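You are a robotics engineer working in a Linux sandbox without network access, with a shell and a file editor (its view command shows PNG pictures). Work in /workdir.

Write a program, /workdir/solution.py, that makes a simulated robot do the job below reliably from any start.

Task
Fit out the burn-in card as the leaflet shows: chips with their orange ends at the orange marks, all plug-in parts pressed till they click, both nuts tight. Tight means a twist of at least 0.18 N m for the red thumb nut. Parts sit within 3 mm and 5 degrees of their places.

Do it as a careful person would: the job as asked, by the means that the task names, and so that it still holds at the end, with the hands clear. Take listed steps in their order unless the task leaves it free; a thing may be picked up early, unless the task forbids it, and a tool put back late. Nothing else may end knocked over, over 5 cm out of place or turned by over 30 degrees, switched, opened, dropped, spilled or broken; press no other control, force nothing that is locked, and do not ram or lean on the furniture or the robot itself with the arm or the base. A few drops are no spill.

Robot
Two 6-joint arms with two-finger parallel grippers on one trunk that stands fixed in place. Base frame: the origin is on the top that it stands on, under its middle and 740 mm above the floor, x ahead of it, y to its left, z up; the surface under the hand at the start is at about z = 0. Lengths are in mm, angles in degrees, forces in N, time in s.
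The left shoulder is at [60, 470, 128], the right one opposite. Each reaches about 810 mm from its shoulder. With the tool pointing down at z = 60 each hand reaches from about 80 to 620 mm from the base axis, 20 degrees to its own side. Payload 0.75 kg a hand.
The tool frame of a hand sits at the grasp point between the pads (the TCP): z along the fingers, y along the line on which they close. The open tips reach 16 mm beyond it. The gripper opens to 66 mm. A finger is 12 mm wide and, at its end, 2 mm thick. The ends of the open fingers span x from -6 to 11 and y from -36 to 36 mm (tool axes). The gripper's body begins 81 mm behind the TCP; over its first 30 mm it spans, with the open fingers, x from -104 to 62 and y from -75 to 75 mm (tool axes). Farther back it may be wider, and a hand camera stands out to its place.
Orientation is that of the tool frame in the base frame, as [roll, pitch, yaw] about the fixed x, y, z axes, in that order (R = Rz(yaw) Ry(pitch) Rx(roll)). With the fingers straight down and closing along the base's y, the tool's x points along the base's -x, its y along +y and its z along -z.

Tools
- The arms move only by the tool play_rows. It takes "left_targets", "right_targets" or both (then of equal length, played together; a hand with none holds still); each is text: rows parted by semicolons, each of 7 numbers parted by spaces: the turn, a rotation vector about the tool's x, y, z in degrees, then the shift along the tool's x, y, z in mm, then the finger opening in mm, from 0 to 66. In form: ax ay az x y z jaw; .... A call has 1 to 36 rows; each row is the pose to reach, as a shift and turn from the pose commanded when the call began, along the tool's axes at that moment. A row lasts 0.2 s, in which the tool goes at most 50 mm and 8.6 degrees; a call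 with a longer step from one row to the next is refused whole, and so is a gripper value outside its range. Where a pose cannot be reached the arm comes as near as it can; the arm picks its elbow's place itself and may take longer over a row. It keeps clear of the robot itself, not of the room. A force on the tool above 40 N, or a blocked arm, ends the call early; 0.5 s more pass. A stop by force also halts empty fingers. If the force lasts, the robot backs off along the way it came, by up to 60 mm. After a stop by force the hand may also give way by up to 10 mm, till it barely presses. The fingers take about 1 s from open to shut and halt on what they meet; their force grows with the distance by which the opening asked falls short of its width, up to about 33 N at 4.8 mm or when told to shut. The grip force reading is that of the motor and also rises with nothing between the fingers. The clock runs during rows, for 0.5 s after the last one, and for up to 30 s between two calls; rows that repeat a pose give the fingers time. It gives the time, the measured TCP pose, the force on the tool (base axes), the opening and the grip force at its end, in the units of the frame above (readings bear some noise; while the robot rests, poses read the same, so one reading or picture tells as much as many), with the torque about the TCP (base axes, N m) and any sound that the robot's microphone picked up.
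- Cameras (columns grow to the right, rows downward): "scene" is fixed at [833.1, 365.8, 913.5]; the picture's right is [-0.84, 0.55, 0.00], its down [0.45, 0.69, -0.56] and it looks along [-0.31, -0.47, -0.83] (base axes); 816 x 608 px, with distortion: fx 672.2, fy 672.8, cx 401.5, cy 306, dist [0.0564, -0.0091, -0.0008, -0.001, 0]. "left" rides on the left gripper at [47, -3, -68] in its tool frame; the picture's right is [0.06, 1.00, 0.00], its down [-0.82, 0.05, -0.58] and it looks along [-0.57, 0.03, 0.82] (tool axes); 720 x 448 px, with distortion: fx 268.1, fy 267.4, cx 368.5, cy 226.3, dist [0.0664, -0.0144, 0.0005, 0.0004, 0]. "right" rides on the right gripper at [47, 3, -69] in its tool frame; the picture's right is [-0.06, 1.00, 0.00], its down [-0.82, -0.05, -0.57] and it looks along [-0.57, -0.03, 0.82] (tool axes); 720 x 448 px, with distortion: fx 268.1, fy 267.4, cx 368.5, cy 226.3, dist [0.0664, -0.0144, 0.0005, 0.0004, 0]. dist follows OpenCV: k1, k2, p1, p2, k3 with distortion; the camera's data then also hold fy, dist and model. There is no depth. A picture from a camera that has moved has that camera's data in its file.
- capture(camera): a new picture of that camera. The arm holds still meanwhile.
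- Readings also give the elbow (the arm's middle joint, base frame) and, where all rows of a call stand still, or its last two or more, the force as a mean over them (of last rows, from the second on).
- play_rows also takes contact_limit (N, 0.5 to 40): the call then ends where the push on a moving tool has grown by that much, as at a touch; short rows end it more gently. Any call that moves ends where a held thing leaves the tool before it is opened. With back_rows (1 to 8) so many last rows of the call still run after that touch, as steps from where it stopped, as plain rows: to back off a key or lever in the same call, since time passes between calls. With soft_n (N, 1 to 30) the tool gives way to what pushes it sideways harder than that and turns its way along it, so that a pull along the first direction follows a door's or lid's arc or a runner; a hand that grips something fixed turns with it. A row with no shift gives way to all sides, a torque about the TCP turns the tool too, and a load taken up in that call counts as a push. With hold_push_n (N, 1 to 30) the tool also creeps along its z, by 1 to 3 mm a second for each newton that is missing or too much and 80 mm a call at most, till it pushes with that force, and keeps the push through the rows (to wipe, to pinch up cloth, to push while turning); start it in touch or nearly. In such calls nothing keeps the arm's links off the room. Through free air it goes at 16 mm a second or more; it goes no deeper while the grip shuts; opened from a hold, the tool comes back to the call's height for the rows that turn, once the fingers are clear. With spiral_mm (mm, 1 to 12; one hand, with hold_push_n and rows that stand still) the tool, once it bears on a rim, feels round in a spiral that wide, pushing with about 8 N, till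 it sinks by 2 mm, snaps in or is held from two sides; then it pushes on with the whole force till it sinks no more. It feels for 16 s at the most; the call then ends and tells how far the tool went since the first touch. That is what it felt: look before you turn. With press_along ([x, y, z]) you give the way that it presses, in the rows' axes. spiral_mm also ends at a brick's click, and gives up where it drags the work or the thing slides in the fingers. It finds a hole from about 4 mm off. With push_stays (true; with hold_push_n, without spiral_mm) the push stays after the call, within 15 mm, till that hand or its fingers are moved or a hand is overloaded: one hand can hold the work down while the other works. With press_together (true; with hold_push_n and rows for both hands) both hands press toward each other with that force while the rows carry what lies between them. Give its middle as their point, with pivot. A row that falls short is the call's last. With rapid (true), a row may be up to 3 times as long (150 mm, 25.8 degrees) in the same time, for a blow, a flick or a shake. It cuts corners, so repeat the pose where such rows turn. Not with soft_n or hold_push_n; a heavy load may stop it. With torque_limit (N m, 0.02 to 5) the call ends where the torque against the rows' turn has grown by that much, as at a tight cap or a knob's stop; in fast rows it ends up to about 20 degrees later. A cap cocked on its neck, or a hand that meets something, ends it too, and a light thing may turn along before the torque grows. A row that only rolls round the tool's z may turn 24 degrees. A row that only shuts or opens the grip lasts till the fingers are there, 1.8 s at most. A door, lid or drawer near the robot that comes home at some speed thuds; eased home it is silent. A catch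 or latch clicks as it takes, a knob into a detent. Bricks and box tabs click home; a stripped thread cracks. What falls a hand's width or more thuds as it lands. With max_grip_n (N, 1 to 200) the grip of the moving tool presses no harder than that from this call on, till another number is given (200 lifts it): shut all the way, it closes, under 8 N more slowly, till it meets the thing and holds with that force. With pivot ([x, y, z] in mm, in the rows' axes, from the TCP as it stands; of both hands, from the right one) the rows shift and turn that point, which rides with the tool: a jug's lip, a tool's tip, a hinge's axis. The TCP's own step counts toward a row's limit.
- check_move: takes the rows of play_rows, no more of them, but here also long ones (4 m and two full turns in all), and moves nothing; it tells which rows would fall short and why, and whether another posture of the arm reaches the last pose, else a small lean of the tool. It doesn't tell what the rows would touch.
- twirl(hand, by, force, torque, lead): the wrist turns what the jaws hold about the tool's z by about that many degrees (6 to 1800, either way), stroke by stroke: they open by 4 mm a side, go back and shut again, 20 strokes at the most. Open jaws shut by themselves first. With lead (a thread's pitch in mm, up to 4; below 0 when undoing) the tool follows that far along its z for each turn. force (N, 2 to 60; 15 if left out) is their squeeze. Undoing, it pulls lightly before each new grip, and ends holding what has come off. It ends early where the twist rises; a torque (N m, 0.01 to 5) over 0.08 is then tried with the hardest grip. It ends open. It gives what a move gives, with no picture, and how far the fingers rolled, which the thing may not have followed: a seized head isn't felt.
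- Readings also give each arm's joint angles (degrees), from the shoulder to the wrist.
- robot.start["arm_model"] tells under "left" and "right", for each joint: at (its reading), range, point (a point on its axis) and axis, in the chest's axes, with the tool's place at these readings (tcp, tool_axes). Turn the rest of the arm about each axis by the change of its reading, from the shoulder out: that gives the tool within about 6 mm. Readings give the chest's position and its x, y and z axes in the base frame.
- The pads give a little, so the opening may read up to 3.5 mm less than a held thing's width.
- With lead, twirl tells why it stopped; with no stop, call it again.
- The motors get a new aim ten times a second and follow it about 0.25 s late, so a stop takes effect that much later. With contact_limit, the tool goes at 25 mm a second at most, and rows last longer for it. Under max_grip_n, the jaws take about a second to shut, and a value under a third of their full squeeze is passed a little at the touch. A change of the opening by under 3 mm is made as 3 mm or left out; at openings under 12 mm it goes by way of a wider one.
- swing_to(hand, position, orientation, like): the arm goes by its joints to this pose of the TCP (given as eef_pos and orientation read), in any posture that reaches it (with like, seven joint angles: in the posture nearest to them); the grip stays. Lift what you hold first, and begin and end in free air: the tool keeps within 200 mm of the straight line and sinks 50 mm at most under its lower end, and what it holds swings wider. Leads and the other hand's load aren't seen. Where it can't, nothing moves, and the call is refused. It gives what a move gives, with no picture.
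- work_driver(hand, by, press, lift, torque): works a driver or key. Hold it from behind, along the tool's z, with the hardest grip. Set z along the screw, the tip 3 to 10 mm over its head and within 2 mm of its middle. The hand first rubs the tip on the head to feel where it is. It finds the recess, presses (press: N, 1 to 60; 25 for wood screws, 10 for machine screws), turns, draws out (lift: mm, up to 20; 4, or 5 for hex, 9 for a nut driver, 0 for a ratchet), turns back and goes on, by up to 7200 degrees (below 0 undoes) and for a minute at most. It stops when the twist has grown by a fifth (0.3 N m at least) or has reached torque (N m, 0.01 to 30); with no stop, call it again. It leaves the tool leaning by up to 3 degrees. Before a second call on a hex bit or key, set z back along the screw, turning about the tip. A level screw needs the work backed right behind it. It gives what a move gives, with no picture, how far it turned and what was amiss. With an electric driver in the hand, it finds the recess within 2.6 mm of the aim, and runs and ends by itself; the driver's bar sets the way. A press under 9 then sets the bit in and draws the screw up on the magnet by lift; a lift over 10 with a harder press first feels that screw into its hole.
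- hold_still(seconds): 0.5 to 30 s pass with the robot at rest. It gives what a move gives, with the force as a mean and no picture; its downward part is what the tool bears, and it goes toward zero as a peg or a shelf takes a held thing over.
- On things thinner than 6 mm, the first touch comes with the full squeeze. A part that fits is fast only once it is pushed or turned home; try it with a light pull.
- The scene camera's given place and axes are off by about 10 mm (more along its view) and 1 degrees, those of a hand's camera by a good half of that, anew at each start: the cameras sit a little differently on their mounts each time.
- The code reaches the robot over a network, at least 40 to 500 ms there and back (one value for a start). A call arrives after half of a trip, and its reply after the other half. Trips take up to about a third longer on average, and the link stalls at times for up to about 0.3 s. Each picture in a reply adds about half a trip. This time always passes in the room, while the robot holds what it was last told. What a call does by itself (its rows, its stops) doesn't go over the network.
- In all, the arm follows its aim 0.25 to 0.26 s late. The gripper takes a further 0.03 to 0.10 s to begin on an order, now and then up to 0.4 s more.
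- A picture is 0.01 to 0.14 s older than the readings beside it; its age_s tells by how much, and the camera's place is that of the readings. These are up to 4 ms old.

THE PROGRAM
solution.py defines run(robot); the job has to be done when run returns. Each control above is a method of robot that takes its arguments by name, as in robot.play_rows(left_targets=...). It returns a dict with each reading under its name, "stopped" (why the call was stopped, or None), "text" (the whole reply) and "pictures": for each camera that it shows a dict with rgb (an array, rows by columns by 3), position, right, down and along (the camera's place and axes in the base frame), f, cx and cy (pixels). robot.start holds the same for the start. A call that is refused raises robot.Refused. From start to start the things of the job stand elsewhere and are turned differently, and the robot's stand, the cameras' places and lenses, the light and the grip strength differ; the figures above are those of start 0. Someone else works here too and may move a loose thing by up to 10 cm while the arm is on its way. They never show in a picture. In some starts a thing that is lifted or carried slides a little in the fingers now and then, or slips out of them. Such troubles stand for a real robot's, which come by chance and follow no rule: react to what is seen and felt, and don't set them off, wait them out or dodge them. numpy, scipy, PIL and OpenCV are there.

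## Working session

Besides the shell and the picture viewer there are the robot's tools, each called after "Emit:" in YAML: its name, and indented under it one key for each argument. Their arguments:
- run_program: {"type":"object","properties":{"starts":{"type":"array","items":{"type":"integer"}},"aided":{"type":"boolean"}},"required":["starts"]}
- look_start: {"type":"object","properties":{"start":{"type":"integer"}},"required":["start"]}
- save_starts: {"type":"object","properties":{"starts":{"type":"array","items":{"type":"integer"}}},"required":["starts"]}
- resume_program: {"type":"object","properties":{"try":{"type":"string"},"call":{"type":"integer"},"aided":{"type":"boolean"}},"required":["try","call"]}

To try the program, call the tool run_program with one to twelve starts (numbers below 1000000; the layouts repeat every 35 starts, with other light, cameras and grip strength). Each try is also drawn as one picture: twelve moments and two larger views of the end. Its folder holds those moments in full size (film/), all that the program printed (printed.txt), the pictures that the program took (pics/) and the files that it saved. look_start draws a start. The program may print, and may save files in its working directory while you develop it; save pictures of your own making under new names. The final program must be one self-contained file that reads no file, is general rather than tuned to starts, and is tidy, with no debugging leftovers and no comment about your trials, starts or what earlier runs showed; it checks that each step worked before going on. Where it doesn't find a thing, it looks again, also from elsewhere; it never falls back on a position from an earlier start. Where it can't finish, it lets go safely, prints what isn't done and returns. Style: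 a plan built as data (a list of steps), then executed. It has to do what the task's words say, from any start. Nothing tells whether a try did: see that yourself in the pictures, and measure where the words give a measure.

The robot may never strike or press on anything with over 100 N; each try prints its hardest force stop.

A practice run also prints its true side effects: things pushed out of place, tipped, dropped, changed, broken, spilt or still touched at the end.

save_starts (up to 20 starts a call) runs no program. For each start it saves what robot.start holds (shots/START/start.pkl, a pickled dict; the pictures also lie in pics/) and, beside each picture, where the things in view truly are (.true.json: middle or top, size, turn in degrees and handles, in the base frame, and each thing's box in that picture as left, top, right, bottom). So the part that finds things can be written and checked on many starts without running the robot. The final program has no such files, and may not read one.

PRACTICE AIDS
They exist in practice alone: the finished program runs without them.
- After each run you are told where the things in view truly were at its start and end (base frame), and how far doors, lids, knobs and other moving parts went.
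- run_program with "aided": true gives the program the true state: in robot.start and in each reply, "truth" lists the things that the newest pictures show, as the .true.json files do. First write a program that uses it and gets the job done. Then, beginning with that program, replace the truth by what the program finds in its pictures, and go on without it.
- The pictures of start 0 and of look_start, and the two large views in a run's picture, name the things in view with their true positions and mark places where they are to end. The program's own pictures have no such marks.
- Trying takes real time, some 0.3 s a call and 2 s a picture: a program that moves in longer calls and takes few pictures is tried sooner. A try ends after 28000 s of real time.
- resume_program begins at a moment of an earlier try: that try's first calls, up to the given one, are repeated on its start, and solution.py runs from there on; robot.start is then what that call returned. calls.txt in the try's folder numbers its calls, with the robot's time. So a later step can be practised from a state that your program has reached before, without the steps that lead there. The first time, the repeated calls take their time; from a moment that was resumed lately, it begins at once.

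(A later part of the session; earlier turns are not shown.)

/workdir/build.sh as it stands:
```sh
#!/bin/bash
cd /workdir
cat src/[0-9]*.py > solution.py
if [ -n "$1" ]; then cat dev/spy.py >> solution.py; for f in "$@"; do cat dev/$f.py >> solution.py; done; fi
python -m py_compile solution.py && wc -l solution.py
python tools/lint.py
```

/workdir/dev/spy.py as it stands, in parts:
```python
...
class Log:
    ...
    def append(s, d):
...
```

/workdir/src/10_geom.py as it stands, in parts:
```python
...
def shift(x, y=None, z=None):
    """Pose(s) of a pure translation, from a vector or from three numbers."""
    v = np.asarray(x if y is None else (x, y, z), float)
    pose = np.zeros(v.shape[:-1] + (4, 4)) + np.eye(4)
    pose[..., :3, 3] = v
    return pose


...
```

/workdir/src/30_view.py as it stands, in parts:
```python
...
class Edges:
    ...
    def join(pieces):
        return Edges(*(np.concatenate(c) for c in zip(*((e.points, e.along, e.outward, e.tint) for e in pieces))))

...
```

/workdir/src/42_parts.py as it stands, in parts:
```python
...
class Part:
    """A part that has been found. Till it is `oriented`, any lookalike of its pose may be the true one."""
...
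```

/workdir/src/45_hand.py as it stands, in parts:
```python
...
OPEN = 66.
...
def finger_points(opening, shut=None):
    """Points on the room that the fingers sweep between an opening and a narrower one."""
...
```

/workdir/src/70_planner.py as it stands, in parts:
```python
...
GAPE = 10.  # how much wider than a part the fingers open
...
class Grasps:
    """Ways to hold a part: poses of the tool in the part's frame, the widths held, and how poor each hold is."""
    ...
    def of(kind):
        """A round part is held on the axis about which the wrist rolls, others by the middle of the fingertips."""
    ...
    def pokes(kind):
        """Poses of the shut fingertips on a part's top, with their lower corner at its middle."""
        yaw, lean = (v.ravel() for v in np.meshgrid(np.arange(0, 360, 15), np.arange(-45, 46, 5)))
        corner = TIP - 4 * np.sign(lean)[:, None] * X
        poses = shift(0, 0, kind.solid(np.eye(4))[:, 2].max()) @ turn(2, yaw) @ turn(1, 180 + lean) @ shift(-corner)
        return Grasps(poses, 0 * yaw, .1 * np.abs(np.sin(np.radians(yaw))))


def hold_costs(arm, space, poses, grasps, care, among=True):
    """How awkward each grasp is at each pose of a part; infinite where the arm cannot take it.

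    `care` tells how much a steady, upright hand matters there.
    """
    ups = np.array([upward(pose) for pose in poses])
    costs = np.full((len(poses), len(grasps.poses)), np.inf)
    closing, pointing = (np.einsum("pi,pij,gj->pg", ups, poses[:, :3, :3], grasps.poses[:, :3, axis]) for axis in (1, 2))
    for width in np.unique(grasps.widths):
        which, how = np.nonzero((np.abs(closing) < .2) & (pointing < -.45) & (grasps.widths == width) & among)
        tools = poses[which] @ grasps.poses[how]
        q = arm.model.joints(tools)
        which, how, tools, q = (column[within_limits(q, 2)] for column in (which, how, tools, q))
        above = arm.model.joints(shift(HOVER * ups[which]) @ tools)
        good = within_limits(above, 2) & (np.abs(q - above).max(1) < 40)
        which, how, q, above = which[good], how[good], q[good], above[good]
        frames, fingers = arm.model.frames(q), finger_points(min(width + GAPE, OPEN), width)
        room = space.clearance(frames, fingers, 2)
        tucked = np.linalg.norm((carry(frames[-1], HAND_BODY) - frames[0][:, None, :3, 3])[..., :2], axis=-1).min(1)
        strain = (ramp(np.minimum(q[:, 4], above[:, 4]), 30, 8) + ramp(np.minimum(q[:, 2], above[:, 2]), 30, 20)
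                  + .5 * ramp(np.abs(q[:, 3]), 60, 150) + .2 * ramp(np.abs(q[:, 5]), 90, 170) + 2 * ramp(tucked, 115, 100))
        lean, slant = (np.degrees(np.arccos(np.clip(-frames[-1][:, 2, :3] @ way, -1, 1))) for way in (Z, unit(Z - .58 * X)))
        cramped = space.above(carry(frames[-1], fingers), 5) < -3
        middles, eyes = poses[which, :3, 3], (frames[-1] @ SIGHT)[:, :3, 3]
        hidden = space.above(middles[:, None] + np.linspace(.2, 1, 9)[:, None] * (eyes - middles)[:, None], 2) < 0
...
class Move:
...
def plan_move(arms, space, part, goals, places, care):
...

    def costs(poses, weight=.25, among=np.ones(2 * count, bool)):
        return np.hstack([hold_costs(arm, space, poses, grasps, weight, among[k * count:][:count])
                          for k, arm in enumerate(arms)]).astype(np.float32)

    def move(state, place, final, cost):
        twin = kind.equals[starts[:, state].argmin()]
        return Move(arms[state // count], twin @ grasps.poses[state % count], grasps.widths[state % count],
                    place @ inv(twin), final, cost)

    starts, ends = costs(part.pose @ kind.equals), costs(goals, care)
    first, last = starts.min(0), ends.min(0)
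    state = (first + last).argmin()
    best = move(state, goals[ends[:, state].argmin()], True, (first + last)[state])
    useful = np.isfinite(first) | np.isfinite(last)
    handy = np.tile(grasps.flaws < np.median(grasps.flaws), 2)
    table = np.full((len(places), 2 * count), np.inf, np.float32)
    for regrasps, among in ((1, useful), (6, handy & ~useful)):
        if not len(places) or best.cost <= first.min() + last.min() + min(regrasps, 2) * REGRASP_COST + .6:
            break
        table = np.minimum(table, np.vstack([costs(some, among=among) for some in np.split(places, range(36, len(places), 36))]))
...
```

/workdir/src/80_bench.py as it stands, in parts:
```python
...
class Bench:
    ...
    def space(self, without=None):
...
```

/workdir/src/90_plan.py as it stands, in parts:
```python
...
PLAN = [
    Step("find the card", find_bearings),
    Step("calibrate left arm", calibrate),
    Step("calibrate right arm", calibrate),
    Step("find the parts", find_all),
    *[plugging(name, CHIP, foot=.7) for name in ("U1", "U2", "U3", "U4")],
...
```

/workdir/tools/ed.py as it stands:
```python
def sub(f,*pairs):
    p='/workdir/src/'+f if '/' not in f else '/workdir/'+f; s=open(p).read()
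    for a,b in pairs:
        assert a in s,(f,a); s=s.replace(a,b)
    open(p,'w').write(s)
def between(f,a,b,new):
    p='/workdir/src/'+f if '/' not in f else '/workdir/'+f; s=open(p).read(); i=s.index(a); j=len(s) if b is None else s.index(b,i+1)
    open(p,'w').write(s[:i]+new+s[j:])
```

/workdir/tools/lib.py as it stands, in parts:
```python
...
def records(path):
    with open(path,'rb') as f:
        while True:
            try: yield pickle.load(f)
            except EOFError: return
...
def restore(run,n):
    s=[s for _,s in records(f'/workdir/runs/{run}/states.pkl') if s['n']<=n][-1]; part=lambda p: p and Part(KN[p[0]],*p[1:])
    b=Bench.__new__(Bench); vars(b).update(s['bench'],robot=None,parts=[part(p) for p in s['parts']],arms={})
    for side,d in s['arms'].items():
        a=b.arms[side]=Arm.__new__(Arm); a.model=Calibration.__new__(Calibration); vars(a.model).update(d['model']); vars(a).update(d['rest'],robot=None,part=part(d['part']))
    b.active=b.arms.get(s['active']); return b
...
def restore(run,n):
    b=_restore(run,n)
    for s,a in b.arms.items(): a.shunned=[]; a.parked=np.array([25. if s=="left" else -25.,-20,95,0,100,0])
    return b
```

```bash
cd /workdir/tools; python - <<'E'
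from ed import *
sub('70_planner.py',
('def hold_costs(arm, space, poses, grasps, care, among=True):','def hold_costs(arm, space, poses, grasps, care, among=True, gape=GAPE):'),
('finger_points(min(width + GAPE, OPEN), width)','finger_points(min(width + gape, OPEN), width)'),
('''    def costs(poses, weight=.25, among=np.ones(2 * count, bool)):
        return np.hstack([hold_costs(arm, space, poses, grasps, weight, among[k * count:][:count])''',
'''    def costs(poses, weight=.25, among=np.ones(2 * count, bool), gape=GAPE):
        return np.hstack([hold_costs(arm, space, poses, grasps, weight, among[k * count:][:count], gape)'''),
('''    first, last = starts.min(0), ends.min(0)
''','''    if np.isinf(ends).all():  # the fingers may then brush a neighbour as they open
        ends = costs(goals, care, gape=GAPE / 2)
    first, last = starts.min(0), ends.min(0)
'''))
E
cat > plan4.py <<'E'
from lib import *
for run in sys.argv[1:]:
    s=[s for n,s in records(f'/workdir/runs/{run}/states.pkl') if n=='chip at U1'][0]; b=restore(run,s['n']); b.parts=[]; out=[]
    for st in PLAN:
        if st.kind is None: continue
        G=Grasps.of(st.kind); goals=b.card@st.seat@st.kind.equals
        if st.action is plug_in:
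            P=Grasps.pokes(st.kind); C=np.array([hold_costs(a,b.space(),(shift(0,0,3)@goals[:1]),P,2.)[0] for a in b.arms.values()]); w,h=np.unravel_index(C.argmin(),C.shape)
            c=[min(hold_costs(a,b.space(),goals,G,1.,gape=g).min() for a in b.arms.values()) for g in (10,5)]
            out.append('%s:%.1f,%.1f|%s%d/%.1f'%(st.name,*c,'lr'[w],round(np.degrees(np.arccos(min(1,-P.poses[h][2,2])))),C.min()))
        b.parts.append(Part(st.kind,goals[0],True,st.name))
    print(run,' '.join(out[2:]))
E
python plan4.py 025_start49 024_start14 025_start28 025_start51 024_start21 025_start27
```

```text
025_start49 U3:0.6,0.6|r15/0.5 U4:0.8,0.8|l15/0.7 R1:0.2,0.2|r10/0.3 R2:0.4,0.4|r15/0.5 R3:0.8,0.8|r20/0.8 R4:inf,1.4|l25/1.1 F1:0.4,0.4|r15/0.5 F2:0.6,0.6|r20/0.7 K1:1.7,1.7|l30/1.6 J1:1.0,1.0|r25/1.0 J2:1.9,1.9|r35/1.7
024_start14 U3:0.6,0.6|r15/0.5 U4:0.8,0.8|l15/0.7 R1:0.2,0.2|r10/0.3 R2:0.4,0.4|r15/0.5 R3:0.8,0.8|r20/0.8 R4:inf,1.4|l25/1.1 F1:0.4,0.4|r15/0.5 F2:0.7,0.7|r20/0.7 K1:1.7,1.7|l30/1.6 J1:1.0,1.0|r25/1.0 J2:2.4,2.4|r35/1.7
025_start28 U3:0.6,0.6|r10/0.4 U4:0.8,0.8|l15/0.7 R1:0.2,0.2|r10/0.3 R2:0.4,0.4|r15/0.5 R3:0.7,0.7|r20/0.8 R4:1.1,1.1|l25/1.1 F1:0.4,0.4|r15/0.5 F2:0.5,0.5|r15/0.7 K1:1.7,1.7|l30/1.6 J1:0.9,0.9|r25/1.1 J2:1.7,1.7|r30/1.4
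025_start51 U3:0.6,0.6|r10/0.5 U4:0.8,0.8|l15/0.7 R1:0.2,0.2|r10/0.3 R2:0.4,0.4|r15/0.5 R3:0.8,0.8|r20/0.8 R4:1.2,1.2|l25/1.1 F1:0.4,0.4|r15/0.5 F2:0.6,0.6|r20/0.7 K1:1.6,1.6|l30/1.5 J1:0.9,0.9|r25/1.1 J2:1.5,1.5|r30/1.5
024_start21 U3:0.4,0.4|r5/0.2 U4:0.6,0.6|r10/0.5 R1:0.1,0.1|r5/0.2 R2:0.2,0.2|r10/0.3 R3:0.4,0.4|r15/0.5 R4:0.8,0.8|r20/0.8 F1:0.3,0.3|r10/0.4 F2:0.4,0.4|r15/0.5 K1:2.0,2.0|r30/1.7 J1:0.5,0.5|r20/0.7 J2:0.9,0.9|r25/1.1
025_start27 U3:0.4,0.4|r5/0.2 U4:0.6,0.6|r10/0.4 R1:0.1,0.1|r5/0.2 R2:0.2,0.2|r10/0.3 R3:0.3,0.3|r15/0.5 R4:0.7,0.7|r20/0.8 F1:0.2,0.2|r10/0.3 F2:0.3,0.3|r15/0.5 K1:2.0,2.0|r30/1.5 J1:0.5,0.5|r20/0.7 J2:0.8,0.8|r25/1.0
```

```bash
cd /workdir; ./build.sh full; cat drops.txt; ls resume.txt
```

```text
2695 solution.py
undefined {} attrs {'ravel': 713}
unused []
{}
ls: cannot access 'resume.txt': No such file or directory
```

Emit:
run_program:
  starts: [84,58,59,62,30,31,32,33,34,36,38,40]
  aided: true

```text
start 84: the program ran to its end; ended at 3299 s after 2039 calls; force stops 0; side effects: none; picture: runs/026_start84/film.png
truly, at the start (base frame, mm): burn-in card middle [475.0, -70.0, 46.0], turned 90.0 degrees; heat sink middle [512.0, -514.0, 25.0], turned -158.0 degrees; heat sink middle [533.0, -440.0, 22.0], turned -118.0 degrees; heat sink middle [491.0, -348.0, 22.0], turned 91.0 degrees; heat sink middle [490.0, -282.0, 22.0], turned 91.0 degrees; clamp bar middle [392.0, 250.0, 21.0], turned 90.0 degrees; chip carrier middle [613.0, -473.0, 16.0], turned -52.0 degrees; chip carrier middle [557.0, -340.0, 16.0], turned 125.0 degrees; chip carrier middle [615.0, -343.0, 16.0], turned -136.0 degrees; chip carrier middle [437.0, -438.0, 16.0], turned -105.0 degrees; yellow load module middle [382.0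, -425.0, 17.0], turned -76.0 degrees; red load module middle [409.0, -385.0, 17.0], turned 124.0 degrees; white load module middle [400.0, -308.0, 17.0], turned 15.0 degrees; blue load module middle [248.0, -380.0, 9.0], turned 81.0 degrees; orange fuse holder middle [617.0, 213.0, 15.0], turned -85.0 degrees; orange fuse holder middle [457.0, 179.0, 15.0], turned -58.0 degrees
truly, at the end (base frame, mm): burn-in card middle [476.0, -71.0, 46.0], turned 90.0 degrees; heat sink middle [421.0, 4.0, 48.0], turned -90.0 degrees; heat sink middle [420.0, -46.0, 48.0], turned -90.0 degrees; heat sink middle [421.0, -95.0, 48.0], turned 90.0 degrees; heat sink middle [421.0, -146.0, 48.0], turned 90.0 degrees; clamp bar middle [420.0, -71.0, 67.0], turned -90.0 degrees; chip carrier middle [421.0, -146.0, 32.0], turned 90.0 degrees; chip carrier middle [421.0, -96.0, 32.0], turned 90.0 degrees; yellow load module middle [484.0, -146.0, 39.0], turned 90.0 degrees; red load module middle [484.0, -96.0, 39.0], turned -91.0 degrees; white load module middle [484.0, -46.0, 39.0], turned -90.0 degrees; blue load module middle [484.0, 4.0, 39.0], turned -91.0 degrees; orange fuse holder middle [540.0, -129.0, 38.0], turned 90.0 degrees; orange fuse holder middle [540.0, -171.0, 38.0], turned 90.0 degrees; black shorting plug middle [540.0, -79.0, 39.0], turned -91.0 degrees; black shorting plug middle [540.0, -37.0, 38.0], turned -91.0 degrees
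818  studs the clamp bar does not go down at the studs
1433 R4 the right arm did not get where it was sent
ok [] calls 2039 sim 3298 real 4645 cpu 216

start 58: the program ran to its end; ended at 3257 s after 1904 calls; force stops 0; side effects: none; picture: runs/026_start58/film.png
truly, at the start (base frame, mm): burn-in card middle [475.0, -70.0, 46.0], turned 90.0 degrees; heat sink middle [496.0, -506.0, 25.0], turned -141.0 degrees; heat sink middle [640.0, -281.0, 25.0], turned 51.0 degrees; heat sink middle [495.0, -342.0, 22.0], turned 90.0 degrees; heat sink middle [401.0, -467.0, 22.0], turned 117.0 degrees; clamp bar middle [407.0, 257.0, 21.0], turned 88.0 degrees; chip carrier middle [516.0, -400.0, 16.0], turned -106.0 degrees; chip carrier middle [580.0, -407.0, 16.0], turned 90.0 degrees; chip carrier middle [556.0, -329.0, 16.0], turned -178.0 degrees; chip carrier middle [506.0, -280.0, 16.0], turned -169.0 degrees; yellow load module middle [354.0, -301.0, 24.0], turned 69.0 degrees; red load module middle [263.0, -374.0, 9.0], turned -1.0 degrees; white load module middle [410.0, -285.0, 22.0], turned 90.0 degrees; blue load module middle [404.0, -392.0, 17.0], turned 55.0 degrees; orange fuse holder middle [485.0, 142.0, 15.0], turned 119.0 degrees; orange fuse holder middle [566.0, 191.0, 15.0], turned 52.0 degrees
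truly, at the end (base frame, mm): burn-in card middle [475.0, -70.0, 46.0], turned 90.0 degrees; heat sink middle [419.0, 5.0, 48.0], turned -90.0 degrees; heat sink middle [420.0, -94.0, 48.0], turned 90.0 degrees; heat sink middle [420.0, -145.0, 48.0], turned 91.0 degrees; heat sink middle [419.0, -45.0, 48.0], turned -90.0 degrees; clamp bar middle [419.0, -70.0, 67.0], turned -90.0 degrees; yellow load module middle [483.0, -144.0, 39.0], turned 90.0 degrees; red load module middle [483.0, -94.0, 39.0], turned -90.0 degrees; white load module middle [483.0, -44.0, 39.0], turned -90.0 degrees; blue load module middle [482.0, 5.0, 39.0], turned -90.0 degrees; orange fuse holder middle [539.0, -169.0, 38.0], turned 90.0 degrees; orange fuse holder middle [539.0, -127.0, 38.0], turned 90.0 degrees; black shorting plug middle [539.0, -78.0, 38.0], turned -90.0 degrees; black shorting plug middle [539.0, -35.0, 38.0], turned -89.0 degrees; grey relay middle [538.0, 25.0, 42.0], turned 90.0 degrees; red thumb nut middle [420.0, -188.0, 80.0], turned -68.0 degrees
409  of U4 a part is not where it was
ok [] calls 1904 sim 3257 real 4589 cpu 211

start 59: the program ran to its end; ended at 3666 s after 2129 calls; force stops 0; side effects: none; picture: runs/026_start59/film.png
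truly, at the start (base frame, mm): burn-in card middle [475.0, -120.0, 46.0], turned 90.0 degrees; heat sink middle [490.0, -572.0, 22.0], turned -39.0 degrees; heat sink middle [495.0, -458.0, 22.0], turned 90.0 degrees; heat sink middle [563.0, -436.0, 22.0], turned -15.0 degrees; heat sink middle [528.0, -326.0, 22.0], turned 40.0 degrees; clamp bar middle [380.0, 190.0, 21.0], turned 90.0 degrees; chip carrier middle [558.0, -526.0, 16.0], turned 3.0 degrees; chip carrier middle [620.0, -457.0, 16.0], turned 163.0 degrees; chip carrier middle [425.0, -387.0, 16.0], turned 44.0 degrees; chip carrier middle [621.0, -344.0, 16.0], turned 96.0 degrees; yellow load module middle [372.0, -339.0, 17.0], turned 108.0 degrees; red load module middle [246.0, -416.0, 9.0], turned -175.0 degrees; white load module middle [410.0, -335.0, 22.0], turned 90.0 degrees; blue load module middle [308.0, -451.0, 9.0], turned 141.0 degrees; orange fuse holder middle [539.0, 176.0, 15.0], turned -84.0 degrees; orange fuse holder middle [604.0, 97.0, 15.0], turned -23.0 degrees
truly, at the end (base frame, mm): burn-in card middle [475.0, -120.0, 46.0], turned 90.0 degrees; heat sink middle [421.0, -45.0, 48.0], turned 90.0 degrees; heat sink middle [420.0, -146.0, 48.0], turned 90.0 degrees; heat sink middle [420.0, -96.0, 48.0], turned 90.0 degrees; heat sink middle [420.0, -195.0, 48.0], turned 90.0 degrees; clamp bar middle [420.0, -121.0, 67.0], turned -90.0 degrees; chip carrier middle [420.0, -95.0, 32.0], turned 90.0 degrees; yellow load module middle [483.0, -195.0, 39.0], turned 89.0 degrees; red load module middle [483.0, -145.0, 39.0], turned -90.0 degrees; white load module middle [483.0, -95.0, 39.0], turned 89.0 degrees; blue load module middle [483.0, -45.0, 39.0], turned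 -91.0 degrees; orange fuse holder middle [539.0, -178.0, 38.0], turned 90.0 degrees; orange fuse holder middle [539.0, -220.0, 38.0], turned 90.0 degrees; black shorting plug middle [539.0, -128.0, 38.0], turned -90.0 degrees; black shorting plug middle [539.0, -86.0, 38.0], turned 90.0 degrees; grey relay middle [540.0, -26.0, 42.0], turned -89.0 degrees
ok [] calls 2129 sim 3666 real 4933 cpu 263

start 62: the program ran to its end; ended at 2973 s after 1839 calls; force stops 0; side effects: none; picture: runs/026_start62/film.png
truly, at the start (base frame, mm): burn-in card middle [475.0, -120.0, 46.0], turned 90.0 degrees; heat sink middle [481.0, -513.0, 22.0], turned 95.0 degrees; heat sink middle [467.0, -433.0, 22.0], turned -144.0 degrees; heat sink middle [433.0, -343.0, 22.0], turned -96.0 degrees; heat sink middle [612.0, -509.0, 22.0], turned 180.0 degrees; clamp bar middle [380.0, 190.0, 21.0], turned 90.0 degrees; chip carrier middle [547.0, -533.0, 16.0], turned -12.0 degrees; chip carrier middle [580.0, -457.0, 16.0], turned 90.0 degrees; chip carrier middle [571.0, -407.0, 16.0], turned -123.0 degrees; chip carrier middle [572.0, -347.0, 16.0], turned 36.0 degrees; yellow load module middle [233.0, -399.0, 9.0], turned -110.0 degrees; red load module middle [410.0, -515.0, 22.0], turned 90.0 degrees; white load module middle [293.0, -417.0, 9.0], turned 1.0 degrees; blue load module middle [365.0, -459.0, 17.0], turned 74.0 degrees; orange fuse holder middle [536.0, 123.0, 15.0], turned -133.0 degrees; orange fuse holder middle [432.0, 206.0, 15.0], turned 65.0 degrees
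truly, at the end (base frame, mm): burn-in card middle [474.0, -120.0, 46.0], turned 90.0 degrees; heat sink middle [418.0, -96.0, 48.0], turned -90.0 degrees; heat sink middle [420.0, -146.0, 48.0], turned -90.0 degrees; heat sink middle [419.0, -196.0, 48.0], turned -90.0 degrees; heat sink middle [418.0, -46.0, 48.0], turned -89.0 degrees; clamp bar middle [418.0, -120.0, 67.0], turned -90.0 degrees; chip carrier middle [418.0, -46.0, 32.0], turned 91.0 degrees; chip carrier middle [419.0, -146.0, 32.0], turned 91.0 degrees; chip carrier middle [419.0, -196.0, 32.0], turned 90.0 degrees; yellow load module middle [482.0, -195.0, 39.0], turned -89.0 degrees; red load module middle [482.0, -145.0, 39.0], turned -89.0 degrees; white load module middle [482.0, -95.0, 39.0], turned -91.0 degrees; blue load module middle [480.0, -45.0, 40.0], turned -90.0 degrees; orange fuse holder middle [539.0, -220.0, 38.0], turned -90.0 degrees; orange fuse holder middle [538.0, -178.0, 38.0], turned 91.0 degrees; black shorting plug middle [538.0, -128.0, 38.0], turned -89.0 degrees
783  at S2 the right arm was  3 (right hand): the held thing left the tool;
810  at S2 the right arm was  3 (right hand): the held thing left the tool;
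ok [] calls 1839 sim 2972 real 4109 cpu 208

start 30: the program ran to its end; ended at 2048 s after 1009 calls; force stops 0; side effects: none; picture: runs/026_start30/film.png
truly, at the start (base frame, mm): burn-in card middle [475.0, -170.0, 46.0], turned 90.0 degrees; heat sink middle [478.0, -554.0, 22.0], turned 150.0 degrees; heat sink middle [456.0, -465.0, 22.0], turned -101.0 degrees; heat sink middle [552.0, -388.0, 22.0], turned 101.0 degrees; heat sink middle [486.0, -362.0, 22.0], turned -114.0 degrees; clamp bar middle [380.0, 150.0, 21.0], turned 90.0 degrees; chip carrier middle [586.0, -619.0, 8.0], turned -62.0 degrees; chip carrier middle [594.0, -513.0, 16.0], turned 180.0 degrees; chip carrier middle [597.0, -447.0, 16.0], turned 159.0 degrees; chip carrier middle [614.0, -365.0, 16.0], turned 56.0 degrees; yellow load module middle [396.0, -435.0, 17.0], turned 51.0 degrees; red load module middle [189.0, -400.0, 9.0], turned -165.0 degrees; white load module middle [328.0, -393.0, 9.0], turned -13.0 degrees; blue load module middle [392.0, -493.0, 17.0], turned -86.0 degrees; orange fuse holder middle [525.0, 117.0, 15.0], turned 93.0 degrees; orange fuse holder middle [484.0, 88.0, 15.0], turned -76.0 degrees
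truly, at the end (base frame, mm): burn-in card middle [475.0, -170.0, 46.0], turned 90.0 degrees; heat sink middle [422.0, -95.0, 44.0], turned -90.0 degrees; heat sink middle [420.0, -144.0, 48.0], turned -90.0 degrees; heat sink middle [420.0, -195.0, 48.0], turned 90.0 degrees; heat sink middle [420.0, -245.0, 48.0], turned -90.0 degrees; clamp bar middle [420.0, -170.0, 67.0], turned -90.0 degrees; chip carrier middle [586.0, -619.0, 8.0], turned -62.0 degrees; yellow load module middle [483.0, -245.0, 39.0], turned 90.0 degrees; red load module middle [189.0, -400.0, 9.0], turned -165.0 degrees; white load module middle [328.0, -393.0, 9.0], turned -13.0 degrees; blue load module middle [392.0, -493.0, 17.0], turned -88.0 degrees; orange fuse holder middle [525.0, 117.0, 15.0], turned 93.0 degrees; orange fuse holder middle [484.0, 88.0, 15.0], turned -76.0 degrees; black shorting plug middle [502.0, 175.0, 15.0], turned -178.0 degrees; black shorting plug middle [548.0, 233.0, 15.0], turned -30.0 degrees; grey relay middle [430.0, 141.0, 19.0], turned -117.0 degrees
190 U4 no hand can get at the chip
198 U4 no hand can get at the chip
201 U4 no hand can get at the chip
208 U4 no hand can get at the chip
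808  at S2 the right arm was  1 (right hand): the held thing left the tool;
998 R2 no hand can get at the red load module
1001 R2 no hand can get at the red load module
1004 R2 no hand can get at the red load module
1007 R2 no hand can get at the red load module
FAILED ['U4', 'R2'] calls 1009 sim 2047 real 2710 cpu 145

start 31: the program ran to its end; ended at 2758 s after 1733 calls; force stops 1, the hardest at 40 N; side effects: none; picture: runs/026_start31/film.png
truly, at the start (base frame, mm): burn-in card middle [475.0, -170.0, 46.0], turned 90.0 degrees; heat sink middle [466.0, -541.0, 22.0], turned 115.0 degrees; heat sink middle [566.0, -516.0, 22.0], turned 56.0 degrees; heat sink middle [453.0, -409.0, 22.0], turned 3.0 degrees; heat sink middle [508.0, -379.0, 22.0], turned 91.0 degrees; clamp bar middle [380.0, 140.0, 21.0], turned 90.0 degrees; chip carrier middle [597.0, -572.0, 16.0], turned 91.0 degrees; chip carrier middle [628.0, -521.0, 16.0], turned 18.0 degrees; chip carrier middle [594.0, -444.0, 16.0], turned 91.0 degrees; chip carrier middle [593.0, -380.0, 16.0], turned 91.0 degrees; yellow load module middle [299.0, -420.0, 9.0], turned -80.0 degrees; red load module middle [319.0, -491.0, 9.0], turned 97.0 degrees; white load module middle [378.0, -406.0, 17.0], turned 168.0 degrees; blue load module middle [417.0, -469.0, 17.0], turned -172.0 degrees; orange fuse holder middle [521.0, 72.0, 15.0], turned 107.0 degrees; orange fuse holder middle [440.0, 208.0, 15.0], turned -45.0 degrees
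truly, at the end (base frame, mm): burn-in card middle [475.0, -171.0, 46.0], turned 90.0 degrees; heat sink middle [421.0, -146.0, 48.0], turned -90.0 degrees; heat sink middle [420.0, -96.0, 48.0], turned 90.0 degrees; heat sink middle [420.0, -196.0, 48.0], turned 90.0 degrees; heat sink middle [420.0, -245.0, 48.0], turned 90.0 degrees; clamp bar middle [420.0, -171.0, 67.0], turned 90.0 degrees; chip carrier middle [420.0, -96.0, 32.0], turned 90.0 degrees; yellow load module middle [484.0, -246.0, 39.0], turned 90.0 degrees; red load module middle [483.0, -196.0, 39.0], turned 90.0 degrees; white load module middle [483.0, -146.0, 39.0], turned -91.0 degrees; blue load module middle [483.0, -96.0, 40.0], turned -91.0 degrees; orange fuse holder middle [540.0, -271.0, 38.0], turned 90.0 degrees; orange fuse holder middle [540.0, -229.0, 38.0], turned 90.0 degrees; black shorting plug middle [540.0, -179.0, 38.0], turned -90.0 degrees; black shorting plug middle [539.0, -137.0, 38.0], turned 90.0 degrees; grey relay middle [538.0, -77.0, 43.0], turned -90.0 degrees
473  studs the left arm was  7 (left hand): the force on the tool passed it
ok [] calls 1733 sim 2758 real 4052 cpu 230

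start 32: the program ran to its end; ended at 3768 s after 2206 calls; force stops 0; side effects: none; picture: runs/026_start32/film.png
truly, at the start (base frame, mm): burn-in card middle [475.0, -70.0, 46.0], turned 90.0 degrees; heat sink middle [441.0, -342.0, 22.0], turned 51.0 degrees; heat sink middle [527.0, -384.0, 22.0], turned 148.0 degrees; heat sink middle [382.0, -525.0, 22.0], turned 178.0 degrees; heat sink middle [664.0, -381.0, 21.0], turned -88.0 degrees; clamp bar middle [389.0, 282.0, 21.0], turned 84.0 degrees; chip carrier middle [554.0, -482.0, 16.0], turned -29.0 degrees; chip carrier middle [631.0, -455.0, 16.0], turned -6.0 degrees; chip carrier middle [487.0, -447.0, 16.0], turned 143.0 degrees; chip carrier middle [586.0, -285.0, 16.0], turned 90.0 degrees; yellow load module middle [382.0, -326.0, 17.0], turned -170.0 degrees; red load module middle [406.0, -401.0, 17.0], turned 64.0 degrees; white load module middle [275.0, -427.0, 9.0], turned 46.0 degrees; blue load module middle [314.0, -357.0, 9.0], turned -103.0 degrees; orange fuse holder middle [551.0, 159.0, 15.0], turned -97.0 degrees; orange fuse holder middle [614.0, 173.0, 15.0], turned 54.0 degrees
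truly, at the end (base frame, mm): burn-in card middle [475.0, -71.0, 46.0], turned 90.0 degrees; heat sink middle [419.0, -146.0, 48.0], turned 90.0 degrees; heat sink middle [419.0, -96.0, 48.0], turned -90.0 degrees; heat sink middle [421.0, 4.0, 48.0], turned -91.0 degrees; heat sink middle [421.0, -45.0, 48.0], turned 90.0 degrees; clamp bar middle [420.0, -71.0, 67.0], turned -91.0 degrees; chip carrier middle [420.0, -46.0, 32.0], turned 90.0 degrees; yellow load module middle [483.0, -146.0, 39.0], turned -90.0 degrees; red load module middle [483.0, -96.0, 39.0], turned -90.0 degrees; white load module middle [483.0, -46.0, 39.0], turned -91.0 degrees; blue load module middle [483.0, 4.0, 39.0], turned 91.0 degrees; orange fuse holder middle [539.0, -171.0, 38.0], turned 90.0 degrees; orange fuse holder middle [539.0, -129.0, 38.0], turned -90.0 degrees; black shorting plug middle [539.0, -79.0, 38.0], turned 90.0 degrees; black shorting plug middle [539.0, -37.0, 38.0], turned 90.0 degrees; grey relay middle [539.0, 23.0, 42.0], turned 90.0 degrees
1287 R3 the white load module has slid too far in the fingers
1866 J1 the shorting plug has slid too far in the fingers
1942 J1 the shorting plug has slid too far in the fingers
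ok [] calls 2206 sim 3768 real 4780 cpu 205

start 33: the program ran to its end; ended at 3497 s after 1941 calls; force stops 0; side effects: none; picture: runs/026_start33/film.png
truly, at the start (base frame, mm): burn-in card middle [475.0, -120.0, 46.0], turned 90.0 degrees; heat sink middle [500.0, -568.0, 24.0], turned -21.0 degrees; heat sink middle [524.0, -503.0, 22.0], turned -55.0 degrees; heat sink middle [518.0, -411.0, 22.0], turned 86.0 degrees; heat sink middle [503.0, -357.0, 22.0], turned -93.0 degrees; clamp bar middle [380.0, 190.0, 21.0], turned 90.0 degrees; chip carrier middle [610.0, -546.0, 16.0], turned -92.0 degrees; chip carrier middle [574.0, -404.0, 16.0], turned -117.0 degrees; chip carrier middle [630.0, -439.0, 16.0], turned -120.0 degrees; chip carrier middle [639.0, -354.0, 16.0], turned 144.0 degrees; yellow load module middle [250.0, -413.0, 9.0], turned 171.0 degrees; red load module middle [398.0, -421.0, 17.0], turned 68.0 degrees; white load module middle [293.0, -363.0, 9.0], turned 4.0 degrees; blue load module middle [387.0, -482.0, 17.0], turned 49.0 degrees; orange fuse holder middle [530.0, 95.0, 15.0], turned -82.0 degrees; orange fuse holder middle [517.0, 158.0, 15.0], turned 175.0 degrees
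truly, at the end (base frame, mm): burn-in card middle [475.0, -120.0, 46.0], turned 90.0 degrees; heat sink middle [420.0, -45.0, 48.0], turned 90.0 degrees; heat sink middle [420.0, -95.0, 48.0], turned 90.0 degrees; heat sink middle [420.0, -146.0, 48.0], turned 90.0 degrees; heat sink middle [420.0, -195.0, 48.0], turned -90.0 degrees; clamp bar middle [420.0, -121.0, 67.0], turned 90.0 degrees; yellow load module middle [483.0, -195.0, 39.0], turned 90.0 degrees; red load module middle [483.0, -145.0, 39.0], turned 90.0 degrees; white load module middle [483.0, -95.0, 40.0], turned -90.0 degrees; blue load module middle [483.0, -45.0, 39.0], turned -90.0 degrees; orange fuse holder middle [539.0, -221.0, 38.0], turned -90.0 degrees; orange fuse holder middle [539.0, -179.0, 38.0], turned -90.0 degrees; black shorting plug middle [539.0, -129.0, 38.0], turned 89.0 degrees; black shorting plug middle [539.0, -86.0, 38.0], turned 90.0 degrees; grey relay middle [539.0, -26.0, 42.0], turned 90.0 degrees; red thumb nut middle [420.0, -238.0, 80.0], turned 89.0 degrees
199 U3 a part is not where it was
ok [] calls 1941 sim 3497 real 4824 cpu 267

start 34: the program ran to its end; ended at 3008 s after 1791 calls; force stops 0; side effects: none; picture: runs/026_start34/film.png
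truly, at the start (base frame, mm): burn-in card middle [475.0, -170.0, 46.0], turned 90.0 degrees; heat sink middle [427.0, -478.0, 22.0], turned -26.0 degrees; heat sink middle [495.0, -508.0, 22.0], turned 90.0 degrees; heat sink middle [495.0, -442.0, 22.0], turned 90.0 degrees; heat sink middle [648.0, -343.0, 19.0], turned 37.0 degrees; clamp bar middle [380.0, 140.0, 21.0], turned 90.0 degrees; chip carrier middle [503.0, -581.0, 16.0], turned 21.0 degrees; chip carrier middle [553.0, -540.0, 16.0], turned -87.0 degrees; chip carrier middle [598.0, -489.0, 16.0], turned 167.0 degrees; chip carrier middle [580.0, -379.0, 16.0], turned 90.0 degrees; yellow load module middle [371.0, -563.0, 17.0], turned -8.0 degrees; red load module middle [410.0, -565.0, 22.0], turned 90.0 degrees; white load module middle [259.0, -393.0, 9.0], turned -56.0 degrees; blue load module middle [255.0, -529.0, 9.0], turned 41.0 degrees; orange fuse holder middle [597.0, 89.0, 15.0], turned 96.0 degrees; orange fuse holder middle [429.0, 205.0, 15.0], turned 6.0 degrees
truly, at the end (base frame, mm): burn-in card middle [475.0, -170.0, 46.0], turned 90.0 degrees; heat sink middle [420.0, -145.0, 48.0], turned 90.0 degrees; heat sink middle [419.0, -94.0, 48.0], turned -90.0 degrees; heat sink middle [420.0, -245.0, 48.0], turned 90.0 degrees; heat sink middle [420.0, -195.0, 48.0], turned -90.0 degrees; clamp bar middle [419.0, -169.0, 67.0], turned 90.0 degrees; yellow load module middle [483.0, -245.0, 39.0], turned 90.0 degrees; red load module middle [483.0, -195.0, 39.0], turned -90.0 degrees; white load module middle [483.0, -145.0, 39.0], turned 90.0 degrees; blue load module middle [483.0, -95.0, 39.0], turned -91.0 degrees; orange fuse holder middle [539.0, -270.0, 38.0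], turned -90.0 degrees; orange fuse holder middle [539.0, -228.0, 38.0], turned -90.0 degrees; black shorting plug middle [539.0, -177.0, 38.0], turned 91.0 degrees; black shorting plug middle [539.0, -136.0, 38.0], turned -90.0 degrees; grey relay middle [539.0, -76.0, 42.0], turned -90.0 degrees; red thumb nut middle [420.0, -288.0, 80.0], turned 21.0 degrees
115 U1 the right arm was  10 (right hand): the held thing left the tool
ok [] calls 1791 sim 3007 real 4185 cpu 226

start 36: the program ran to its end; ended at 2872 s after 1821 calls; force stops 1, the hardest at 40 N; side effects: none; picture: runs/026_start36/film.png
truly, at the start (base frame, mm): burn-in card middle [475.0, -70.0, 46.0], turned 90.0 degrees; heat sink middle [488.0, -526.0, 21.0], turned 174.0 degrees; heat sink middle [424.0, -296.0, 22.0], turned 71.0 degrees; heat sink middle [544.0, -377.0, 22.0], turned -146.0 degrees; heat sink middle [495.0, -276.0, 22.0], turned 90.0 degrees; clamp bar middle [408.0, 256.0, 21.0], turned 87.0 degrees; chip carrier middle [580.0, -471.0, 16.0], turned 90.0 degrees; chip carrier middle [476.0, -404.0, 16.0], turned -117.0 degrees; chip carrier middle [619.0, -351.0, 16.0], turned -133.0 degrees; chip carrier middle [561.0, -294.0, 16.0], turned 174.0 degrees; yellow load module middle [413.0, -398.0, 17.0], turned 141.0 degrees; red load module middle [410.0, -465.0, 22.0], turned 90.0 degrees; white load module middle [256.0, -403.0, 9.0], turned 0.0 degrees; blue load module middle [369.0, -391.0, 17.0], turned -28.0 degrees; orange fuse holder middle [631.0, 239.0, 15.0], turned 63.0 degrees; orange fuse holder middle [461.0, 268.0, 15.0], turned -75.0 degrees
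truly, at the end (base frame, mm): burn-in card middle [475.0, -70.0, 46.0], turned 90.0 degrees; heat sink middle [419.0, 6.0, 48.0], turned -91.0 degrees; heat sink middle [420.0, -145.0, 48.0], turned 90.0 degrees; heat sink middle [419.0, -45.0, 48.0], turned 90.0 degrees; heat sink middle [419.0, -95.0, 48.0], turned -90.0 degrees; clamp bar middle [420.0, -70.0, 67.0], turned -90.0 degrees; yellow load module middle [483.0, -144.0, 39.0], turned 90.0 degrees; red load module middle [483.0, -95.0, 39.0], turned -90.0 degrees; white load module middle [256.0, -403.0, 9.0], turned 0.0 degrees; blue load module middle [369.0, -391.0, 17.0], turned -49.0 degrees; orange fuse holder middle [631.0, 239.0, 15.0], turned 63.0 degrees; orange fuse holder middle [461.0, 268.0, 15.0], turned -75.0 degrees; black shorting plug middle [624.0, 285.0, 15.0], turned 131.0 degrees; black shorting plug middle [587.0, 360.0, 15.0], turned 176.0 degrees; grey relay middle [558.0, 195.0, 19.0], turned 22.0 degrees; red thumb nut middle [420.0, -188.0, 80.0], turned -42.0 degrees
511  of U3 the heat sink has slid too far in the fingers
1000 S1 the thumb nut does not go down at S1
1628 R3 the fingers met something beside the white load module
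1658 R3 the fingers met something beside the white load module
1686 R3 the fingers met something beside the white load module
1716 R3 the fingers met something beside the white load module
1742 R4 the fingers met something beside the blue load module
1768 R4 the fingers met something beside the blue load module
1793 R4 the fingers met something beside the blue load module
1819 R4 the fingers met something beside the blue load module
FAILED ['R3', 'R4'] calls 1821 sim 2872 real 3889 cpu 209

start 38: the program ran to its end; ended at 3160 s after 1883 calls; force stops 0; side effects: none; picture: runs/026_start38/film.png
truly, at the start (base frame, mm): burn-in card middle [475.0, -170.0, 46.0], turned 90.0 degrees; heat sink middle [469.0, -577.0, 22.0], turned 111.0 degrees; heat sink middle [613.0, -548.0, 22.0], turned 29.0 degrees; heat sink middle [449.0, -447.0, 22.0], turned -101.0 degrees; heat sink middle [472.0, -373.0, 22.0], turned 144.0 degrees; clamp bar middle [380.0, 140.0, 21.0], turned 90.0 degrees; chip carrier middle [528.0, -575.0, 16.0], turned -20.0 degrees; chip carrier middle [556.0, -492.0, 16.0], turned 34.0 degrees; chip carrier middle [617.0, -439.0, 16.0], turned 113.0 degrees; chip carrier middle [494.0, -503.0, 16.0], turned -131.0 degrees; yellow load module middle [367.0, -494.0, 17.0], turned -13.0 degrees; red load module middle [368.0, -442.0, 17.0], turned -145.0 degrees; white load module middle [252.0, -462.0, 9.0], turned 58.0 degrees; blue load module middle [410.0, -505.0, 22.0], turned 90.0 degrees; orange fuse holder middle [537.0, 228.0, 15.0], turned 139.0 degrees; orange fuse holder middle [497.0, 103.0, 15.0], turned -65.0 degrees
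truly, at the end (base frame, mm): burn-in card middle [474.0, -170.0, 46.0], turned 90.0 degrees; heat sink middle [419.0, -146.0, 48.0], turned -89.0 degrees; heat sink middle [418.0, -96.0, 48.0], turned 90.0 degrees; heat sink middle [419.0, -196.0, 48.0], turned -90.0 degrees; heat sink middle [420.0, -245.0, 48.0], turned -89.0 degrees; clamp bar middle [419.0, -171.0, 67.0], turned 90.0 degrees; yellow load module middle [483.0, -245.0, 39.0], turned 90.0 degrees; red load module middle [482.0, -195.0, 39.0], turned 90.0 degrees; white load module middle [482.0, -145.0, 39.0], turned -90.0 degrees; blue load module middle [482.0, -95.0, 39.0], turned 91.0 degrees; orange fuse holder middle [539.0, -228.0, 38.0], turned 91.0 degrees; orange fuse holder middle [539.0, -270.0, 38.0], turned -89.0 degrees; black shorting plug middle [538.0, -178.0, 38.0], turned -90.0 degrees; black shorting plug middle [538.0, -136.0, 38.0], turned -90.0 degrees; grey relay middle [537.0, -76.0, 42.0], turned -90.0 degrees; red thumb nut middle [420.0, -289.0, 80.0], turned 76.0 degrees
349  of U2 the heat sink does not go down at the top of U2
ok [] calls 1883 sim 3160 real 4648 cpu 265

start 40: the program ran to its end; ended at 3169 s after 1745 calls; force stops 2, the hardest at 42 N; side effects: none; picture: runs/026_start40/film.png
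truly, at the start (base frame, mm): burn-in card middle [475.0, -170.0, 46.0], turned 90.0 degrees; heat sink middle [654.0, -617.0, 19.0], turned -38.0 degrees; heat sink middle [429.0, -535.0, 22.0], turned 80.0 degrees; heat sink middle [495.0, -442.0, 22.0], turned 90.0 degrees; heat sink middle [495.0, -376.0, 22.0], turned 90.0 degrees; clamp bar middle [374.0, 153.0, 21.0], turned 91.0 degrees; chip carrier middle [496.0, -580.0, 16.0], turned 11.0 degrees; chip carrier middle [610.0, -504.0, 16.0], turned -156.0 degrees; chip carrier middle [580.0, -443.0, 16.0], turned 90.0 degrees; chip carrier middle [580.0, -379.0, 16.0], turned 90.0 degrees; yellow load module middle [367.0, -542.0, 17.0], turned 71.0 degrees; red load module middle [365.0, -455.0, 17.0], turned -104.0 degrees; white load module middle [419.0, -454.0, 17.0], turned 16.0 degrees; blue load module middle [299.0, -416.0, 9.0], turned -88.0 degrees; orange fuse holder middle [535.0, -19.0, 7.0], turned -12.0 degrees; orange fuse holder middle [541.0, 219.0, 15.0], turned 78.0 degrees
truly, at the end (base frame, mm): burn-in card middle [473.0, -171.0, 46.0], turned 90.0 degrees; heat sink middle [418.0, -96.0, 48.0], turned 89.0 degrees; heat sink middle [417.0, -146.0, 48.0], turned -90.0 degrees; heat sink middle [417.0, -196.0, 48.0], turned -90.0 degrees; heat sink middle [417.0, -246.0, 48.0], turned 90.0 degrees; clamp bar middle [418.0, -171.0, 67.0], turned 89.0 degrees; chip carrier middle [418.0, -96.0, 32.0], turned 90.0 degrees; chip carrier middle [418.0, -146.0, 32.0], turned 90.0 degrees; chip carrier middle [418.0, -196.0, 32.0], turned 90.0 degrees; chip carrier middle [417.0, -246.0, 32.0], turned 90.0 degrees; yellow load module middle [480.0, -246.0, 39.0], turned 90.0 degrees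; red load module middle [481.0, -196.0, 39.0], turned -91.0 degrees; white load module middle [481.0, -146.0, 39.0], turned 90.0 degrees; blue load module middle [481.0, -96.0, 39.0], turned -90.0 degrees; orange fuse holder middle [535.0, -19.0, 7.0], turned -12.0 degrees; orange fuse holder middle [536.0, -271.0, 38.0], turned -91.0 degrees
1312 F2 no hand can get at the fuse holder
1332 F2 no hand can get at the fuse holder
1349 F2 no hand can get at the fuse holder
1372 F2 no hand can get at the fuse holder
1590 J1 the shorting plug does not click into J1
1602 J1 the shorting plug is not where it was
CRASH
1738 J1 'NoneType' object is not subscriptable
CRASH
1743 J1 'NoneType' object is not subscriptable
FAILED ['F2', 'J1'] calls 1745 sim 3168 real 4267 cpu 269
```

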